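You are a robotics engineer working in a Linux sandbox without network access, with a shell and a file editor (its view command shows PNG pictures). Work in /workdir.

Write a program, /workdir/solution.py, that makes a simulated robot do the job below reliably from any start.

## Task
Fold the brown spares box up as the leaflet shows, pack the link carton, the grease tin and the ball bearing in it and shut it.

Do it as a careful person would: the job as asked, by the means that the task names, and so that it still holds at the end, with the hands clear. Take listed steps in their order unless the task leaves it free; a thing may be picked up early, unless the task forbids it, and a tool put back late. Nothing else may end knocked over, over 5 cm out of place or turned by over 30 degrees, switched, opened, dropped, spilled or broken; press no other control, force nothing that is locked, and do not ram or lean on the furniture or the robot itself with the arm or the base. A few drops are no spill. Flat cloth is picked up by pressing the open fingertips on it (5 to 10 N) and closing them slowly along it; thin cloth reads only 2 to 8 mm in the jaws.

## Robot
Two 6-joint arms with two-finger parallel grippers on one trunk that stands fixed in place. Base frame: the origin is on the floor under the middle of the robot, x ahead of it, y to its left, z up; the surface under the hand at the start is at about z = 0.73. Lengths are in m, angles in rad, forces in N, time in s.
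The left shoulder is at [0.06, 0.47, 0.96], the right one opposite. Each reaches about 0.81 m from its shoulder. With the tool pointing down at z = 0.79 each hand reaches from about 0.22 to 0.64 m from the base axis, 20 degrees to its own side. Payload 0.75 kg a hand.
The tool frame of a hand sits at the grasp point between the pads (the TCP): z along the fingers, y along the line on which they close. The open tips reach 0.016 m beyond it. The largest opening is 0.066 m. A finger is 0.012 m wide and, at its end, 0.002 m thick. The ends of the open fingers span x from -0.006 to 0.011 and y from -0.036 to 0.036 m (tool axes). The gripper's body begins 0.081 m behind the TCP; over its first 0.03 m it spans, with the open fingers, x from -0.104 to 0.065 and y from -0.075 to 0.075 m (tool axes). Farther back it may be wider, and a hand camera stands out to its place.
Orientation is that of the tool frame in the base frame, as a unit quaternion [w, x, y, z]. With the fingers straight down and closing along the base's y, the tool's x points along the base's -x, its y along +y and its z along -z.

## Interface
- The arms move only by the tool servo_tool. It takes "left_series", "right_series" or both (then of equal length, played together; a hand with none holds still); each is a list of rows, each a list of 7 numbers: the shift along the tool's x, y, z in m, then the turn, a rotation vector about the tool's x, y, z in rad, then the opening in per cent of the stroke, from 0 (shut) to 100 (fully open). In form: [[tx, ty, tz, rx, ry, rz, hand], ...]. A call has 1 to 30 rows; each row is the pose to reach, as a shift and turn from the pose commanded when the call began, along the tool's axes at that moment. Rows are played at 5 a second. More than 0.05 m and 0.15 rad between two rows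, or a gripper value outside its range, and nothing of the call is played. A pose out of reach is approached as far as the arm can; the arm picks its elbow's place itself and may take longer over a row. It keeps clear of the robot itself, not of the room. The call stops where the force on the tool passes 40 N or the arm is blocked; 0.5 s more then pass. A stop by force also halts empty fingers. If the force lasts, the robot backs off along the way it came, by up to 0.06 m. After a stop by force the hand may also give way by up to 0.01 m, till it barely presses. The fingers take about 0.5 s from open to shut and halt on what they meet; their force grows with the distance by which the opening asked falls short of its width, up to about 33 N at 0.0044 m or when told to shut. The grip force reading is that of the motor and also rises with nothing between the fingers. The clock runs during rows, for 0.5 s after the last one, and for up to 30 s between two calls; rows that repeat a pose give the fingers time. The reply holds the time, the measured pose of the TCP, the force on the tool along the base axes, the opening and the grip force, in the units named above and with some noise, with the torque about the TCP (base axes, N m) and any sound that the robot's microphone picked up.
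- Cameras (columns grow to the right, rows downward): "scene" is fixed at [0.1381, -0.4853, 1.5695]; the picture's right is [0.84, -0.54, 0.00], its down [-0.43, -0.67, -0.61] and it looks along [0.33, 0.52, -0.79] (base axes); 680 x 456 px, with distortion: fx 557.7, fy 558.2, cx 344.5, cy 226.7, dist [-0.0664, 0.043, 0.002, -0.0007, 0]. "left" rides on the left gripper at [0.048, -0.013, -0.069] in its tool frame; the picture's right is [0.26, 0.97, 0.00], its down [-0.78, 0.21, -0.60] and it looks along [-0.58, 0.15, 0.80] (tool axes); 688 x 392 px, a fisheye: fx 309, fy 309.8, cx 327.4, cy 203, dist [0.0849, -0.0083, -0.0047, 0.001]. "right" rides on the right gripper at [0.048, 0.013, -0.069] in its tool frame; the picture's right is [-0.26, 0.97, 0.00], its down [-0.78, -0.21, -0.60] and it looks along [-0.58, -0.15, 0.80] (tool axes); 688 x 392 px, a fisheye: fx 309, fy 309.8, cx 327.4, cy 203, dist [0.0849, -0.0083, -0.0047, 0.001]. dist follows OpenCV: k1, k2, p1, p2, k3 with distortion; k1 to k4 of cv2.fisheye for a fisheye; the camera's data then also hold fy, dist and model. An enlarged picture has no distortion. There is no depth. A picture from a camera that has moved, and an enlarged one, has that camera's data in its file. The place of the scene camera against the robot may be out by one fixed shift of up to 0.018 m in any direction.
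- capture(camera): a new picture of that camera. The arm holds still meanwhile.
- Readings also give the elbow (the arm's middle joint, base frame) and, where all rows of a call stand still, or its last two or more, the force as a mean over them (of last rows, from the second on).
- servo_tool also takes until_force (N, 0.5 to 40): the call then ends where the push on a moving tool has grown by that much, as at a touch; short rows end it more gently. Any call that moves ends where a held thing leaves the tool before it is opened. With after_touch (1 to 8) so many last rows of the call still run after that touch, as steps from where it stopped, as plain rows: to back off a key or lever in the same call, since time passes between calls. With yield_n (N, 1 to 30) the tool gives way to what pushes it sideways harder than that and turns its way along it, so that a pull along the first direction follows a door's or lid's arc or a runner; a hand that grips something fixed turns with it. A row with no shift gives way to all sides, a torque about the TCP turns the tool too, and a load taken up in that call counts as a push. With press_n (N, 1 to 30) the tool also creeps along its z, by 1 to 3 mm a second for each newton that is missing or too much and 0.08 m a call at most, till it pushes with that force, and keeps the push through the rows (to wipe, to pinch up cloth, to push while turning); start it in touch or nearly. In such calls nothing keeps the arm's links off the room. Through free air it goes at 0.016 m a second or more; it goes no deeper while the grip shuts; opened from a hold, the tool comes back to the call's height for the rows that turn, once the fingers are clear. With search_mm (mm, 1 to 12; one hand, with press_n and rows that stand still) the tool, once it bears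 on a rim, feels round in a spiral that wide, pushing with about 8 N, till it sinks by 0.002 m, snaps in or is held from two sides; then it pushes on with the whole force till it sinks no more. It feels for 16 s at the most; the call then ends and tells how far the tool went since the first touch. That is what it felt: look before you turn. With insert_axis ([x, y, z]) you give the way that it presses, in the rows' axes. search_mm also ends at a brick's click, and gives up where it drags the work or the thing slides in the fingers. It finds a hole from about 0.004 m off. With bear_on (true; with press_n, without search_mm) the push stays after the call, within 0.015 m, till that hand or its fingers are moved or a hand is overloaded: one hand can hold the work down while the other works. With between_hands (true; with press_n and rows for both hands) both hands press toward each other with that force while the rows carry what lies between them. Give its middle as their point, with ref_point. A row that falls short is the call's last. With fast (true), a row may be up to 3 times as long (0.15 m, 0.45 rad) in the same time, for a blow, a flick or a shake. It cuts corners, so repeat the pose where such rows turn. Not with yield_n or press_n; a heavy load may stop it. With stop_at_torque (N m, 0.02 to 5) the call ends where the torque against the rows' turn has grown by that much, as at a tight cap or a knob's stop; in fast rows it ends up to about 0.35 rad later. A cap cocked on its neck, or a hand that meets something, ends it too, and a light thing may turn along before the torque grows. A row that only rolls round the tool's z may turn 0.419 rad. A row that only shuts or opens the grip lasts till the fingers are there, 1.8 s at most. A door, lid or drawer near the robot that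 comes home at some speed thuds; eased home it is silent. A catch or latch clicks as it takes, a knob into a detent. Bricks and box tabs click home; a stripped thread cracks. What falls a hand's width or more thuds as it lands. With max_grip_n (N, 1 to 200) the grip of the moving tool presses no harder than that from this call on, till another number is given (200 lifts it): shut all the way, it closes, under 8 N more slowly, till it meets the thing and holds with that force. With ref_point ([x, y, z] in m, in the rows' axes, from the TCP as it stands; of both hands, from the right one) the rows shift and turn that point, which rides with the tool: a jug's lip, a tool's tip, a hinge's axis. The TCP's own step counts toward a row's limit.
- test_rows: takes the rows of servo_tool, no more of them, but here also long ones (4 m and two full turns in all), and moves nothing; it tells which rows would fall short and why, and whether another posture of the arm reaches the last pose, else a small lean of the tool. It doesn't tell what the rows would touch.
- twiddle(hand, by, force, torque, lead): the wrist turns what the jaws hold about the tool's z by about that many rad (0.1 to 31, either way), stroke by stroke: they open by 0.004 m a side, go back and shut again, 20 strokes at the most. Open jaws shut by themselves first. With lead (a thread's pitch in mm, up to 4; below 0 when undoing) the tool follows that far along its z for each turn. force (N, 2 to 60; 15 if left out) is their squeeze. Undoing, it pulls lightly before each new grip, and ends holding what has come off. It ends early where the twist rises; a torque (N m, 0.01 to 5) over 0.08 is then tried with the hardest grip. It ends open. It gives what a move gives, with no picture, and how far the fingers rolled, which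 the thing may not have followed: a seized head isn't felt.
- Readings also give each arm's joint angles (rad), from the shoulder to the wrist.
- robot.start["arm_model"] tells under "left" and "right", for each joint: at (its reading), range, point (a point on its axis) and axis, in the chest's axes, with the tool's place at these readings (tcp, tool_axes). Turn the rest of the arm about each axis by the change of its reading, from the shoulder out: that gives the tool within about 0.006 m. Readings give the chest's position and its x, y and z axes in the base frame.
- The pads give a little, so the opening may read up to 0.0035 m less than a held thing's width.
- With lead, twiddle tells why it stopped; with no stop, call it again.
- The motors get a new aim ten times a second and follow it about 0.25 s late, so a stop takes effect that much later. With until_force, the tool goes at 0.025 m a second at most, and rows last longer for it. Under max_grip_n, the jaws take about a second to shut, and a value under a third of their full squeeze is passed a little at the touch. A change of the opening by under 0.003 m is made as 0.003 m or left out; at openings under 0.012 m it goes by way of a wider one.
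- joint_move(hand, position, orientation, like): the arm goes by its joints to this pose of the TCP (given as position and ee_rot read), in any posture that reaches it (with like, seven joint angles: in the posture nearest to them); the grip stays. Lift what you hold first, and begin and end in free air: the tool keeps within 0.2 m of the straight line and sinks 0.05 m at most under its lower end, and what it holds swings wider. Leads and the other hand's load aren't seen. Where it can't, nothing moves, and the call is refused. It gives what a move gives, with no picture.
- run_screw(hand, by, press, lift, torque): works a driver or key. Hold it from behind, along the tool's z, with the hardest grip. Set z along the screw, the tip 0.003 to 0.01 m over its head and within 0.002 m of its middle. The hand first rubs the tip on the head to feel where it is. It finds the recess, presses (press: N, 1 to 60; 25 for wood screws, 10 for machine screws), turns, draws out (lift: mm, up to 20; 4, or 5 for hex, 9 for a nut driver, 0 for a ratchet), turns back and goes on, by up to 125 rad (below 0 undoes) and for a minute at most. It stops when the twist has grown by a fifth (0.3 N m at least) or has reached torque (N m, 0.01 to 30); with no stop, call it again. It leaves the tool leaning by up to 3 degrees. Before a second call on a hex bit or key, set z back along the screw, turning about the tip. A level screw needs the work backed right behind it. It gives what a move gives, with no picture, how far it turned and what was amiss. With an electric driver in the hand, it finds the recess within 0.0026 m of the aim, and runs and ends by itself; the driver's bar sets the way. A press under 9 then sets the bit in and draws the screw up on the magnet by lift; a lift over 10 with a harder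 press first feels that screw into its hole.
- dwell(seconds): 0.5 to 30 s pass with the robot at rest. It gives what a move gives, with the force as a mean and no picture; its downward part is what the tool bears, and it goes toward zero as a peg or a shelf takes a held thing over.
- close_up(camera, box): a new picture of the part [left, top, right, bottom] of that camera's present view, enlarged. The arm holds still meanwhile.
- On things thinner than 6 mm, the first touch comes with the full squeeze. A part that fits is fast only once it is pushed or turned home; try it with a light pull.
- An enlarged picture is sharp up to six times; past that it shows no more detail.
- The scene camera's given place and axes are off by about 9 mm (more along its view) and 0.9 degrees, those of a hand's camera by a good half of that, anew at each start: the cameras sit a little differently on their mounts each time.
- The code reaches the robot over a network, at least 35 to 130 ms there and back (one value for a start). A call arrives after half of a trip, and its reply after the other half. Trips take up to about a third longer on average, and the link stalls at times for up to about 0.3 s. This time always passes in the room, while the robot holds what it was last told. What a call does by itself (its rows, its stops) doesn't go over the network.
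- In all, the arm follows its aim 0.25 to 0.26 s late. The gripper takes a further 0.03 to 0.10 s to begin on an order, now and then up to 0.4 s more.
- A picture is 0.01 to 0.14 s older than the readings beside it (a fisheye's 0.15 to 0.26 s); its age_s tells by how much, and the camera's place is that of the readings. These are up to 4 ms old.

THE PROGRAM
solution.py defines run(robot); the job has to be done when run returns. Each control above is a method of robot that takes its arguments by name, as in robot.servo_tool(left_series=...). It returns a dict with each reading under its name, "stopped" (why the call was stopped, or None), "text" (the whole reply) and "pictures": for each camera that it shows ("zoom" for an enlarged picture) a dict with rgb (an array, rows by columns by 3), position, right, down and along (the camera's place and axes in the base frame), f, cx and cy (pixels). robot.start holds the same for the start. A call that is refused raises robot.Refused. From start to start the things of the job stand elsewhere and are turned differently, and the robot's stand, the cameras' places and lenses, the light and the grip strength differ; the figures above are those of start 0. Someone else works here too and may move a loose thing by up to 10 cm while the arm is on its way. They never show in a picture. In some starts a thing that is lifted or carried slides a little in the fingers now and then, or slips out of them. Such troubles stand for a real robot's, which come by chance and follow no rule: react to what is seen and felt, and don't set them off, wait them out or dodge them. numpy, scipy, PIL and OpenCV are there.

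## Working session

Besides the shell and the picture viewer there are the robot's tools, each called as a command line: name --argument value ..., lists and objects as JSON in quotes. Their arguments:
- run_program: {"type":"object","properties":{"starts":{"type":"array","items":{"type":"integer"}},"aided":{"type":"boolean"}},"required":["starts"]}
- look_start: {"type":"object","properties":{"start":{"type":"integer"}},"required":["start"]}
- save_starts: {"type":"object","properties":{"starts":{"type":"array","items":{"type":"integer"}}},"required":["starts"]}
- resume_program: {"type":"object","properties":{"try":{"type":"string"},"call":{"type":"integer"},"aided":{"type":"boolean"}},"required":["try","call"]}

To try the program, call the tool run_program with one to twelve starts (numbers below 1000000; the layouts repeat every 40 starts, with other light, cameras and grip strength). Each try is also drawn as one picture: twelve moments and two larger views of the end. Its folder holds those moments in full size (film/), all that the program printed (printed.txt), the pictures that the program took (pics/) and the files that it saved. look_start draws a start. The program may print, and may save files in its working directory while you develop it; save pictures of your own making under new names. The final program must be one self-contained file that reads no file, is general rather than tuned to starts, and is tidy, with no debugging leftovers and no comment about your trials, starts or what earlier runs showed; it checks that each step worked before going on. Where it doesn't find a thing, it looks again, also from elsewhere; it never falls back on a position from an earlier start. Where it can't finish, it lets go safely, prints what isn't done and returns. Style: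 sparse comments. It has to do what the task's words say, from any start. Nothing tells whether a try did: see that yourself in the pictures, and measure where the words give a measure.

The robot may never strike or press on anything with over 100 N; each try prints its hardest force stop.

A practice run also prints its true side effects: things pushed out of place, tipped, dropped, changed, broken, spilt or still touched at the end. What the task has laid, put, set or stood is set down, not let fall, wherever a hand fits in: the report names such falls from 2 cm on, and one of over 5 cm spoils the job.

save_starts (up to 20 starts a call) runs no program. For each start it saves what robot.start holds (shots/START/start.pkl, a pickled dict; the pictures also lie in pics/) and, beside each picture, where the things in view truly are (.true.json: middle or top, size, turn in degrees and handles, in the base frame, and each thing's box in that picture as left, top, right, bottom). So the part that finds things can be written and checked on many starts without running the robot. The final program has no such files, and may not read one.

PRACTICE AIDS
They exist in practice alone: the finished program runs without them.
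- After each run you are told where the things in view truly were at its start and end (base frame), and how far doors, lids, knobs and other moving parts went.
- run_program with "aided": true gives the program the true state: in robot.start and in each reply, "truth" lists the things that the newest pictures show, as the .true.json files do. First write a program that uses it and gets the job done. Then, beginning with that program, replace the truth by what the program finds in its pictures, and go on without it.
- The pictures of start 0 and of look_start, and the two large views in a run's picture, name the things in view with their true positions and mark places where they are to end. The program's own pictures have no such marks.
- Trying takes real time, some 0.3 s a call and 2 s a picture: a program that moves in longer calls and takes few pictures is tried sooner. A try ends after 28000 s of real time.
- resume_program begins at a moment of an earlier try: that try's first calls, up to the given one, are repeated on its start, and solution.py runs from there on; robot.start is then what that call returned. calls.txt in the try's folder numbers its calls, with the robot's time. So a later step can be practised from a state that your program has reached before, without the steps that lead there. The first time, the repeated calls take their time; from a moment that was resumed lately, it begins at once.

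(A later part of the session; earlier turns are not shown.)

```bash
cd /workdir && cat mk.sh && wc -l dev/*.py && cat dev/core.py dev/model.py
```

```text
#!/bin/sh
cd /workdir; (for f in "$@"; do cat dev/$f.py; echo; echo; done) > solution.py; python3 -m py_compile solution.py && echo built
  122 dev/calib.py
  115 dev/core.py
   20 dev/e1.py
   18 dev/e10.py
   17 dev/e11.py
   23 dev/e12.py
   23 dev/e13.py
   24 dev/e14.py
   22 dev/e15.py
   10 dev/e16.py
    9 dev/e17.py
   29 dev/e18.py
   18 dev/e2.py
   24 dev/e3.py
   35 dev/e4.py
    7 dev/e5.py
   19 dev/e6.py
   22 dev/e7.py
   15 dev/e8.py
   12 dev/e9.py
  110 dev/job.py
   48 dev/kin.py
   85 dev/lab.py
  108 dev/lid.py
   79 dev/model.py
  135 dev/moves.py
   34 dev/pack.py
  140 dev/rig.py
  102 dev/rig0.py
   63 dev/rig1.py
  128 dev/rig2.py
  196 dev/vision.py
 1812 total
import re

import numpy as np
import cv2
from scipy.spatial import ConvexHull
from scipy.spatial.transform import Rotation as Rot

UP = np.array([0.0, 0.0, 1.0])
TIP = 0.016


def unit(v):
    v = np.asarray(v, float)
    return v / np.linalg.norm(v)


def frame(R=None, p=(0, 0, 0)):
    T = np.eye(4)
    if R is not None:
        T[:3, :3] = R
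    T[:3, 3] = p
    return T


def rot(axis, deg):
    return Rot.from_rotvec(unit(axis) * np.radians(deg)).as_matrix()


def inv(T):
    return frame(T[:3, :3].T, -T[:3, :3].T @ T[:3, 3])


def apply(T, pts):
    return np.asarray(pts, float) @ T[:3, :3].T + T[:3, 3]


def rotvec(R):
    return Rot.from_matrix(R).as_rotvec()


def axes(z, y):
    """Tool axes with the fingers along z, closing as nearly as possible along y."""
    z = unit(z)
    y = unit(np.asarray(y, float) - z * np.dot(y, z))
    return np.column_stack([np.cross(y, z), y, z])


def blend(A, B, s):
    R = A[:3, :3] @ Rot.from_rotvec(s * rotvec(A[:3, :3].T @ B[:3, :3])).as_matrix()
    return frame(R, (1 - s) * A[:3, 3] + s * B[:3, 3])


def planar(x, y, yaw, z=0.73):
    return frame(rot(UP, yaw), (x, y, z))


def read_pose(reply, hand):
    w, x, y, z = reply[hand + '_ee_rot']
    return frame(Rot.from_quat([x, y, z, w]).as_matrix(), reply[hand + '_position'])


class Camera:
    def __init__(self, pic):
        self.rgb = pic['rgb']
        R = np.column_stack([pic['right'], pic['down'], pic['along']]).astype(float)
        self.T = frame(Rot.from_matrix(R).as_matrix(), pic['position'])
        self.f = np.array([pic['f'], pic.get('fy', pic['f'])], float)
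        self.c = np.array([pic['cx'], pic['cy']], float)
        self.model = pic.get('model')
        self.dist = np.array(pic.get('dist', []), float)

    def pixels(self, P):
        """Pixels of points given in the camera's axes."""
        P = np.asarray(P, float)
        x, y, z = P[..., 0], P[..., 1], P[..., 2]
        k = self.dist
        if self.model == 'fisheye':
            r = np.maximum(np.hypot(x, y), 1e-9)
            t = np.minimum(np.arctan2(r, z), 1.55)
            s = t * (1 + t**2 * (k[0] + t**2 * (k[1] + t**2 * (k[2] + t**2 * k[3])))) / r
            u, v = x * s, y * s
        else:
            z = np.maximum(z, 1e-3)
            u, v = x / z, y / z
            if len(k):
                r2 = np.minimum(u * u + v * v, 2.0)
                s = 1 + r2 * (k[0] + r2 * (k[1] + r2 * k[4]))
                u, v = (u * s + 2 * k[2] * u * v + k[3] * (r2 + 2 * u * u),
                        v * s + k[2] * (r2 + 2 * v * v) + 2 * k[3] * u * v)
        return np.stack([u, v], -1) * self.f + self.c

    def project(self, P):
        return self.pixels(apply(inv(self.T), P))

    def rays(self, px):
        """Unit rays in the base frame through these pixels."""
        px = np.asarray(px, float).reshape(-1, 2)
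        n = (px - self.c) / self.f
        if self.model == 'fisheye':
            k = self.dist
            r = np.maximum(np.linalg.norm(n, axis=1), 1e-9)
            t = r.copy()
            for _ in range(12):
                t = r / (1 + t**2 * (k[0] + t**2 * (k[1] + t**2 * (k[2] + t**2 * k[3]))))
            d = np.column_stack([n * (np.sin(t) / r)[:, None], np.cos(t)])
        else:
            if len(self.dist):
                n = cv2.undistortPoints(n[:, None], np.eye(3), self.dist)[:, 0]
            d = np.column_stack([n, np.ones(len(n))])
            d /= np.linalg.norm(d, axis=1)[:, None]
        return d @ self.T[:3, :3].T

    def on_plane(self, px, z):
        d = self.rays(px)
        return self.T[:3, 3] + d * ((z - self.T[2, 3]) / np.minimum(d[:, 2], -1e-6))[:, None]
TABLE = 0.73
CARD = 3.0


def card_panels():
    """Panels of the blank in mm: parent, hinge point, hinge axis, outline, and which of its edges are cut."""
    P = {
        'base': (None, (0, 0), (1, 0), [(-81.5, -86.6), (81.5, -86.6), (81.5, 86.6), (-81.5, 86.6)], []),
        'front': ('base', (0, -86.6), (-1, 0), [(-82, -136.6), (82, -136.6), (82, -86.6), (-82, -86.6)], [1, 3]),
        'top': ('front', (0, -136.6), (-1, 0), [(-78.5, -143.3), (78.5, -143.3), (78.5, -136.6), (-78.5, -136.6)], []),
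        'inner': ('top', (0, -143.3), (-1, 0),
                  [(-75.7, -190), (-62, -190), (-60, -192.9), (-29, -192.9), (-27, -190), (27, -190), (29, -192.9),
                   (60, -192.9), (62, -190), (75.7, -190), (78.3, -143.3), (-78.3, -143.3)], [2, 4, 6, 9, 11]),
        'back': ('base', (0, 86.6), (1, 0), [(-81.5, 86.6), (81.5, 86.6), (81.5, 136.7), (-81.5, 136.7)], [1, 3]),
        'lid': ('back', (0, 136.7), (1, 0), [(-77, 136.7), (77, 136.7), (77, 300), (-77, 300)], []),
        'flap': ('lid', (0, 300), (1, 0), [(-71.5, 300), (71.5, 300), (60.3, 340), (-60.3, 340)], [1, 2, 3]),
    }
    half = {
        'side': ('base', (81.5, 0), (0, -1), [(81.5, -83.2), (131.6, -83.2), (131.6, 83.2), (81.5, 83.2)], [1]),
        'fear': ('side', (0, -83.2), (-1, 0), [(83.5, -141.8), (119.5, -141.8), (129.6, -121), (129.6, -83.2), (83.5, -83.2)], [0, 1, 2]),
        'bear': ('side', (0, 83.2), (1, 0), [(84.5, 83.2), (129.5, 83.2), (129.5, 120.7), (119.5, 141.1), (84.5, 141.1)], [1, 2, 3]),
        'wing': ('lid', (77, 0), (0, -1), [(77, 142.6), (89.9, 147.5), (101.7, 159.6), (109.9, 172.2), (118.6, 189.4),
                                           (118.6, 276), (77, 292.3)], [0, 1, 2, 3, 4, 5]),
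    }
    for name, (parent, at, axis, outline, cut) in half.items():
        for s in '+-':
            k = 1 if s == '+' else -1
            P[name + s] = (parent + s if parent in half else parent, (k * at[0], at[1]), (axis[0], k * axis[1]),
                           [(k * x, y) for x, y in outline], cut)
    return P


PANELS = card_panels()
SLOTS = [[(k * 26.3, -81.2), (k * 63, -81.2), (k * 63, -76.4), (k * 26.3, -76.4)] for k in (1, -1)]


def panel_frames(angles):
    """For each panel, the transform from its place in the flat blank to the box frame (m)."""
    F = {}
    for name, (parent, at, axis, _, _) in PANELS.items():
        if parent is None:
            F[name] = np.eye(4)
            continue
        a = angles.get(name, 0.0)
        if a:
            p = np.array([*at, CARD / 2]) / 1000
            R = rot([*axis, 0], a)
            F[name] = F[parent] @ frame(R, p - R @ p)
        else:
            F[name] = F[parent]
    return F


def on_panel(name, x, y, angles, z=CARD / 2):
    return apply(panel_frames(angles)[name], np.array([x, y, z]) / 1000)


def edge_samples(spacing=6.0):
    """Points along the cut edges: panel name, place and outward normal in the flat blank."""
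    out = []
    loops = [(n, p[3], p[4], 1) for n, p in PANELS.items()] + [('base', s, [0, 1, 2, 3], -1) for s in SLOTS]
    for name, outline, cut, sense in loops:
        V = np.array(outline, float)
        area = np.sum(V[:, 0] * np.roll(V[:, 1], -1) - V[:, 1] * np.roll(V[:, 0], -1))
        for i in cut:
            a, b = V[i], V[(i + 1) % len(V)]
            length = np.linalg.norm(b - a)
            n = np.array([b[1] - a[1], a[0] - b[0]]) / length * np.sign(area) * sense
            m = max(1, int(round(length / spacing)))
            out += [(name, a + (b - a) * (k + 0.5) / m, n, sense < 0) for k in range(m)]
    return (np.array([o[0] for o in out]), np.array([o[1] for o in out]), np.array([o[2] for o in out]),
            np.array([o[3] for o in out]))


CARTON, TIN, BEARING = 'link carton', 'grease tin', 'ball bearing'
HEIGHT = 0.018
THINGS = {CARTON: dict(size=(0.072, 0.042), grip=8, spot=(0, 38)),
          TIN: dict(size=(0.052, 0.052), grip=16, spot=(-35, -21)),
          BEARING: dict(size=(0.047, 0.047), grip=20, spot=(35, -22))}
```

```bash
cd /workdir && cat dev/vision.py dev/kin.py dev/calib.py
```

```text
MOUNT = {h: frame(Rot.from_matrix([[0.2565 * k, -0.7755, -0.5769], [0.9665, 0.2059 * k, 0.1529 * k],
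                                   [0.0, -0.5968, 0.8024]]).as_matrix(), (0.0477, -0.0126 * k, -0.0697))
         for h, k in (('left', 1), ('right', -1))}
EDGES = edge_samples()


def chroma(rgb):
    im = cv2.blur(rgb, (3, 3)).astype(np.float32) + 2
    return np.log(im[..., 0] / im[..., 1]), np.log(im[..., 2] / im[..., 1]), im.mean(2)


def card_mask(rgb):
    """Pixels of the card's colour, and of the table's."""
    a, b, v = chroma(rgb)
    seed = (a > 0.1) & (a < 0.45) & (a - b > 0.38) & (a - b < 0.9) & (v > 50)
    if seed.sum() < 50:
        return seed, a < -0.06
    a0, b0, v0 = np.median(a[seed]), np.median(b[seed]), np.median(v[seed])
    card = (np.hypot((a - a0) * 1.3, b - b0) < 0.14) & (v > 0.3 * v0)
    return card, (a < a0 - 0.25) & (b < b0 + 0.3) & (v > 0.25 * v0)


def sample(img, uv):
    uv = uv.astype(np.float32)
    flat = uv.reshape(-1, uv.shape[-2], 2)
    out = cv2.remap(img, flat[..., 0], flat[..., 1], cv2.INTER_LINEAR, borderMode=cv2.BORDER_REPLICATE)
    return out.reshape(uv.shape[:-1] + img.shape[2:])


def in_picture(cam, uv, margin=3):
    h, w = cam.rgb.shape[:2]
    ok = (uv[..., 0] > margin) & (uv[..., 1] > margin) & (uv[..., 0] < w - 1 - margin) & (uv[..., 1] < h - 1 - margin)
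    if cam.model == 'fisheye':
        ok &= np.linalg.norm((uv - cam.c) / cam.f, axis=-1) < 1.12
    return ok


def steepest(profiles, steps):
    """Place and size of the steepest fall of each profile."""
    g = -np.gradient(profiles, axis=1) / (steps[1] - steps[0])
    j = np.clip(g.argmax(1), 1, len(steps) - 2)
    i = np.arange(len(j))
    lo, mid, hi = g[i, j - 1], g[i, j], g[i, j + 1]
    d = np.clip(0.5 * (lo - hi) / np.minimum(lo - 2 * mid + hi, -1e-6), -1, 1)
    return steps[j] + d * (steps[1] - steps[0]), mid * ((j > 1) & (j < len(steps) - 2))


def gauss_newton(residual, x, prior, scale, rounds=4, centre=None):
    """Robust least squares; prior holds the standard deviation of each parameter about centre."""
    x = np.array(x, float)
    prior = np.asarray(prior, float)
    centre = np.zeros(len(x)) if centre is None else centre
    for _ in range(rounds):
        r = residual(x)
        J = np.column_stack([(residual(x + d) - r) / d.sum() for d in np.diag(np.minimum(prior, 0.1) * 1e-3)])
        w = 1 / (1 + (r / scale) ** 2) / scale**2
        H = J.T @ (J * w[:, None]) + np.diag(prior**-2.0)
        x -= np.linalg.solve(H, J.T @ (w * r) + (x - centre) / prior**2)
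    return x, np.linalg.inv(H)


def nudge(x):
    return frame(Rot.from_rotvec(x[3:6]).as_matrix(), x[:3])


def fit_mount(cam, hand, gap):
    """The hand camera's pose in the tool frame, from the outline of the fingertips against the card."""
    A, B, S = [], [], []
    for k in (-1, 1):
        g = gap * 500
        a, b, c = np.array([[8.2, g + 2.1, 16], [8.2, g - 0.15, 16], [-1.5, g - 0.15, 16]])
        for p, q in ((a + 40 * np.array([0.213, 0.394, -1]), a), (b, c), (c, c + 40 * np.array([-0.349, 0.093, -1]))):
            for t in np.linspace(0.15, 0.85, 9):
                A.append((p + (q - p) * t) * [1, k, 1] / 1000)
                B.append((q - p) * [1, k, 1] / 1e5)
                S.append(k)
    A, B, S = np.array(A), np.array(B), np.array(S)
    grey = cv2.GaussianBlur(np.sqrt(cam.rgb.astype(np.float32).mean(2)), (0, 0), 0.7)

    def outline(x):
        E = inv(MOUNT[hand] @ nudge(x))
        u = cam.pixels(apply(E, A))
        t = cam.pixels(apply(E, A + B)) - u
        t /= np.linalg.norm(t, axis=1)[:, None]
        return u, np.column_stack([-t[:, 1], t[:, 0]]) * S[:, None]

    def contrast(x):
        u, n = outline(x)
        v = sample(grey, u[:, None] + np.array([-4.0, 4.0])[None, :, None] * n[:, None])
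        return np.clip(v[:, 1] - v[:, 0], -2, 3).sum()

    grid = np.arange(-0.012, 0.0121, 0.0015)
    x = max((np.array([a, b, c, 0, 0, 0]) for a in grid for b in grid for c in grid[::3]), key=contrast)
    for reach in (8, 5, 3, 3):
        u, n = outline(x)
        steps = np.linspace(-reach, reach, 4 * reach + 1)
        at, size = steepest(-sample(grey, u[:, None] + steps[None, :, None] * n[:, None]) ** 2, steps)
        seen, ok = u + at[:, None] * n, size > 6
        x, _ = gauss_newton(lambda x: ((seen - outline(x)[0]) * n).sum(1) * ok, x, [0.005] * 3 + [0.007] * 3, reach / 6)
    miss = np.abs(((seen - outline(x)[0]) * n).sum(1))
    return MOUNT[hand] @ nudge(x), np.mean(ok & (miss < 0.7))


def search_blank(cam, centre, reach, yaws):
    """Coarse place (x, y, yaw) of the flat blank in a picture, and the share of it that matches."""
    cell = 0.004
    card, table = card_mask(cam.rgb)
    n = int((reach + 0.38) / cell)
    gy, gx = np.meshgrid(np.arange(-n, n + 1) * cell + centre[1], np.arange(-n, n + 1) * cell + centre[0])
    local = apply(inv(cam.T), np.stack([gx, gy, np.full_like(gx, TABLE + 0.003)], -1))
    uv = cam.pixels(local)
    seen = in_picture(cam, uv) & (local[..., 2] > 0.02)
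    top = sample(card.astype(np.float32) - table, uv) * seen
    m = int(0.38 / cell)
    best = (-1e9,)
    for yaw in yaws:
        shape = np.zeros((2 * m + 1, 2 * m + 1), np.uint8)
        for p in PANELS.values():
            q = np.array(p[3]) / 1000 @ rot(UP, yaw)[:2, :2].T / cell + m
            cv2.fillPoly(shape, [np.round(q[:, ::-1] * 8).astype(np.int32)], 1, shift=3)
        ring = cv2.dilate(shape, np.ones((11, 11), np.uint8)) - shape
        score = cv2.matchTemplate(top, shape.astype(np.float32) - ring, cv2.TM_CCORR)
        i, j = np.unravel_index(score.argmax(), score.shape)
        if score[i, j] > best[0]:
            best = (score[i, j], gx[i + m, 0], gy[0, j + m], yaw, score[i, j] / (shape.sum() + ring.sum()))
    return best[1:4], best[4]


def finger_shadow(cam, mount, gap):
    """The pixels of a hand camera that its own fingers hide."""
    mask = np.zeros(cam.rgb.shape[:2], np.uint8)
    for k in (-1, 1):
        V = finger_hull(gap, k)
        t = np.linspace(0, 1, 8)[:, None, None, None]
        P = (V[:, None] * t + V[None] * (1 - t)).reshape(-1, 3)
        uv = cam.pixels(apply(inv(mount), P))
        cv2.fillConvexPoly(mask, cv2.convexHull(uv.astype(np.int32)), 1)
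    return cv2.dilate(mask, np.ones((9, 9), np.uint8)) > 0


def finger_hull(gap, k):
    g = gap * 500
    rings = [(16, -1.5, 8.2, -0.2, 2.1), (-38, -23, 23, 4.5, 23), (-52, -31, 33, 6, 25.5), (-62, -31, 33, 6.5, 25.5)]
    return np.array([(x, k * (g + y), z) for z, x0, x1, y0, y1 in rings for x in (x0, x1) for y in (y0, y1)]) / 1000


def edge_points(angles, eye):
    """The cut edges in the box frame, on the face that is turned to the eye: points, outward normals, tangents."""
    names, xy, nxy, _ = EDGES
    F = panel_frames(angles)
    P, N, D = np.zeros((3, len(names), 3))
    for name, T in F.items():
        k = names == name
        mid = apply(T, np.column_stack([xy[k], np.full(k.sum(), CARD / 2)]) / 1000)
        facing = np.sign((eye - mid) @ T[:3, 2])[:, None]
        P[k] = mid + facing * T[:3, 2] * CARD / 2000
        N[k] = nxy[k] @ T[:3, :2].T
        D[k] = np.cross(N[k], T[:3, 2])
    return P, N, D


def fit_flat(cam, T, hidden=None, reaches=(14, 8, 5, 3, 2), prior=(0.03, 0.1)):
    """Refines T, the flat blank's pose in the camera's axes. Gives the pose, its covariance and the edge points that agree."""
    card, _ = card_mask(cam.rgb)
    card = cv2.blur(card.astype(np.float32), (3, 3))
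    red = cv2.GaussianBlur(cam.rgb[..., 0].astype(np.float32), (0, 0), 0.7)
    P, N, D = edge_points({}, inv(T)[:3, 3])
    slot = EDGES[3]
    x = np.zeros(6)
    for reach in reaches:
        Tx = T @ nudge(x)
        u = cam.pixels(apply(Tx, P))
        t = cam.pixels(apply(Tx, P + D * 1e-4)) - u
        t /= np.linalg.norm(t, axis=1)[:, None]
        n = np.column_stack([-t[:, 1], t[:, 0]])
        scale = ((cam.pixels(apply(Tx, P + N * 1e-3)) - u) * n).sum(1)
        n *= np.sign(scale)[:, None]
        px = np.maximum(np.abs(scale) * reach, 3.0)
        steps = np.linspace(-1, 1, 41)
        uv = u[:, None] + steps[None, :, None] * (n * px[:, None])[:, None]
        inside = sample(card, uv)
        at, size = steepest(inside if reach > 5 else sample(red, uv), steps)
        ok = in_picture(cam, uv).all(1) & (apply(Tx, P)[:, 2] > 0.02) & (inside[:, :3].mean(1) > 0.5) & (size > 0)
        ok &= np.where(slot, reach <= 3, inside[:, -3:].mean(1) < 0.5)
        if hidden is not None:
            ok &= sample(hidden.astype(np.float32), uv).max(1) < 0.5
        if ok.sum() < 12:
            return Tx, None, 0
        seen = (u + n * (at * px)[:, None])[ok]

        def miss(x):
            return ((seen - cam.pixels(apply(T @ nudge(x), P[ok]))) * n[ok]).sum(1)

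        x, cov = gauss_newton(miss, x, [prior[0]] * 3 + [prior[1]] * 3, max(0.6, np.median(px[ok]) / 6))
    cam.marks = (seen, np.abs(miss(x)))
    return T @ nudge(x), cov, int(np.sum(np.abs(miss(x)) < 1.0))
class Chain:
    """One arm's six joints, from the robot's own description."""

    def __init__(self, start, hand):
        m = start['arm_model'][hand]
        self.used = [i for i, a in enumerate(m['axis']) if np.any(a)]
        chest = frame(np.array(start['chest axes'], float).T, start['chest position'])
        self.at = np.array(m['at'])[self.used]
        self.range = np.array(m['range'])[self.used]
        self.point = apply(chest, np.array(m['point'])[self.used])
        self.axis = np.array([unit(chest[:3, :3] @ m['axis'][i]) for i in self.used])
        self.tool = chest @ frame(Rot.from_matrix(np.array(m['tool_axes']).T).as_matrix(), m['tcp'])
        self.shoulder = self.point[1]

    def forward(self, q):
        """Tool pose, and each joint's point and axis."""
        T = np.eye(4)
        points, dirs = np.zeros((2, 6, 3))
        for i in range(6):
            points[i], dirs[i] = T[:3, :3] @ self.point[i] + T[:3, 3], T[:3, :3] @ self.axis[i]
            R = cv2.Rodrigues(self.axis[i] * (q[i] - self.at[i]))[0]
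            T = T @ frame(R, self.point[i] - R @ self.point[i])
        return T @ self.tool, points, dirs

    def jacobian(self, q):
        T, points, dirs = self.forward(q)
        return T, np.vstack([np.cross(dirs, T[:3, 3] - points).T, dirs.T])

    def weight(self, q):
        """About the torque that the arm's own weight puts on each joint."""
        T, P, D = self.forward(q)
        parts = (((P[1] + P[2]) / 2, 7.8, 1), ((P[2] + P[4]) / 2, 8.8, 3), (0.6 * P[4] + 0.4 * T[:3, 3], 10.8, 5))
        return sum((np.cross(c - P, [0, 0, -w]) * D).sum(1) * (np.arange(6) <= last) for c, w, last in parts)

    def solve(self, goal, q):
        """Joint angles near q for this pose, and what is missing (m, with 0.2 m a radian)."""
        q = np.array(q, float)
        w = np.array([1, 1, 1, 0.2, 0.2, 0.2])
        for _ in range(40):
            T, J = self.jacobian(q)
            e = np.r_[goal[:3, 3] - T[:3, 3], cv2.Rodrigues(goal[:3, :3] @ T[:3, :3].T)[0][:, 0]] * w
            if np.linalg.norm(e) < 2e-4:
                break
            J = J * w[:, None]
            d = np.linalg.solve(J.T @ J + 1e-4 * np.eye(6), J.T @ e)
            q = np.clip(q + d * min(1, 0.3 / np.abs(d).max()), self.range[:, 0] + 0.03, self.range[:, 1] - 0.03)
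            q[2] = max(q[2], 0.25)
        return q, np.linalg.norm(e)
PARK = {h: frame(axes(DOWN, [0, 1, 0]), [0.27, 0.52 * k, 1.0]) for h, k in zip(HANDS, (1, -1))}


def yaw_of(T):
    return np.degrees(np.arctan2(T[1, 0], T[0, 0]))


def view_poses(arm, box, count):
    """Reachable poses in free air that show the hand camera much of the blank, with the wrist's angles well spread."""
    rng = np.random.default_rng(0)
    cam = arm.lens
    hidden = finger_shadow(cam, arm.mount, STROKE).astype(np.float32)
    outline = apply(box, np.column_stack([EDGES[1] / 1000, np.zeros(len(EDGES[1]))]))
    body = [[x, y, z] for x in (-0.105, 0.065) for y in (-0.075, 0.075) for z in (-0.08, -0.13)] + [[0, 0, -0.24]]
    found = []
    for _ in range(4000):
        roll = rng.uniform(-1.6, 1.6)
        R = axes([rng.uniform(-0.5, 0.8), rng.uniform(-0.9, 0.9), -1], [np.sin(roll), np.cos(roll), 0])
        T = frame(R, [rng.uniform(0.25, 0.5), box[1, 3] + rng.uniform(-0.22, 0.3), rng.uniform(0.82, 0.92)])
        P = apply(T, body)
        if (P[:, 0].min() < 0.2 and P[:, 2].min() < 0.88) or P[:, 0].max() > 0.55:
            continue
        if np.linalg.norm(apply(T, [0, 0, -0.2]) - arm.chain.shoulder) > 0.58:
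            continue
        uv = cam.pixels(apply(inv(T @ arm.mount), outline))
        if np.sum(in_picture(cam, uv, 25) & (sample(hidden, uv[None])[0] < 0.5)) < 140:
            continue
        q, miss = arm.chain.solve(T, arm.q)
        if miss < 1e-3 and q[4] > 0.55 and abs(q[3]) < 1.0 and abs(q[5]) < 2.3:
            found.append((T, q))
            if len(found) == 50:
                break
    if len(found) < count:
        raise Trouble(f'the {arm.hand} hand finds no good views of the blank')
    Q = np.array([q for _, q in found]) * [2, 1.5, 1, 1.2, 1, 0.6]
    chosen = [int(np.argmin(np.linalg.norm(Q - Q.mean(0), axis=1)))]
    while len(chosen) < count:
        chosen.append(int(np.argmax(np.linalg.norm(Q[:, None] - Q[chosen], axis=2).min(1))))
    return [found[i][0] for i in chosen[:1] + sorted(chosen[1:], key=lambda i: Q[i, 5])]


def solve_calibration(rig, views, mounts, box):
    """Joint offsets, camera mounts and the blank's place that explain all views of it."""
    views = [v for v in views if v['points'] >= 60]

    def unpack(x):
        parts = {h: (x[3 + 12 * i:9 + 12 * i], mounts[h] @ nudge(x[9 + 12 * i:15 + 12 * i])) for i, h in enumerate(HANDS)}
        return box @ planar(x[0], x[1], np.degrees(x[2]), 0), parts

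    def residual(x):
        B, parts = unpack(x)
        out = []
        for v in views:
            offset, mount = parts[v['hand']]
            D = inv(v['T']) @ inv(rig.arms[v['hand']].chain.forward(v['q'] + offset)[0] @ mount) @ B
            out.append(v['weight'] @ np.r_[D[:3, 3], cv2.Rodrigues(D[:3, :3])[0][:, 0]])
        return np.concatenate(out)

    prior = np.r_[0.03, 0.03, 0.05, ([0.025, 0.02, 0.02, 0.05, 0.05, 0.05] + [0.001] * 3 + [0.005] * 3) * 2]
    x = np.zeros(27)
    for scale in (12, 4, 2):
        x, _ = gauss_newton(residual, x, prior, scale, 2)
    B, parts = unpack(x)
    for h, (offset, mount) in parts.items():
        rig.arms[h].offset, rig.arms[h].mount = offset, mount
    for v, r in zip(views, residual(x).reshape(-1, 6)):
        v['miss'] = np.linalg.norm(r)
    return B


def fit_view(rig, view, box, search):
    arm, cam = rig.arms[view['hand']], view['cam']
    cam.T = arm.chain.forward(view['q'] + arm.offset)[0] @ arm.mount
    hidden = finger_shadow(cam, arm.mount, STROKE)
    if search:
        place, _ = search_blank(cam, box[:2, 3], 0.07, yaw_of(box) + np.arange(-8, 9, 2))
        T, cov, n = fit_flat(cam, inv(cam.T) @ planar(*place), hidden)
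    else:
        T, cov, n = fit_flat(cam, inv(cam.T) @ box, hidden, (5, 3, 2))
    if n >= view.get('points', 0) * 0.9:
        view.update(T=T, points=n, miss=np.inf)
        if n:
            view['weight'] = np.linalg.cholesky(np.linalg.inv(2 * cov + np.diag([3e-4] * 3 + [1e-3] * 3) ** 2)).T


def calibrate(rig):
    """Finds the blank and learns from it where the hands and the cameras truly are."""
    rig.play({h: [(PARK[h], STROKE, None)] for h in HANDS}, step=0.035)
    for h in HANDS:
        rig.anchor(h)
    cam = rig.scene_picture()
    place, score = search_blank(cam, (0.42, 0.1), 0.25, range(-40, 41, 2))
    if score < 0.3:
        raise Trouble('the blank is not in view')
    box = planar(*place)
    views, mounts = [], dict(MOUNT)
    for h in HANDS:
        arm = rig.arms[h]
        arm.lens = Camera(rig.robot.start['pictures'][h])
        fits = []
        for T in view_poses(arm, box, 8):
            rig.move(h, T, step=0.035, turn=0.12, hold=1)
            view = dict(hand=h, cam=rig.hand_picture(h), q=arm.q)
            if not fits or max(f[1] for f in fits) < 0.97:
                fits.append(fit_mount(view['cam'], h, arm.gap))
                arm.mount = mounts[h] = max(fits, key=lambda f: f[1])[0]
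            fit_view(rig, view, box, True)
            views.append(view)
        rig.move(h, PARK[h], step=0.035, turn=0.12)
    for _ in range(2):
        box = solve_calibration(rig, views, mounts, box)
        for view in views:
            fit_view(rig, view, box, False)
    box = solve_calibration(rig, views, mounts, box)
    cam = rig.scene_picture(apply(box, [0, 0.07, 0]), 0.7)
    place, _ = search_blank(cam, box[:2, 3], 0.08, yaw_of(box) + np.arange(-4, 5, 2))
    T, _, n = fit_flat(cam, inv(cam.T) @ planar(*place), prior=(0.02, 0.02))
    rig.scene_pose = box @ inv(T)
    for arm in rig.arms.values():
        arm.goal = arm.pose()
    rig.views = [(v['hand'][0], v['points'], round(v['miss'], 1)) for v in views] + [n]
    return box
```

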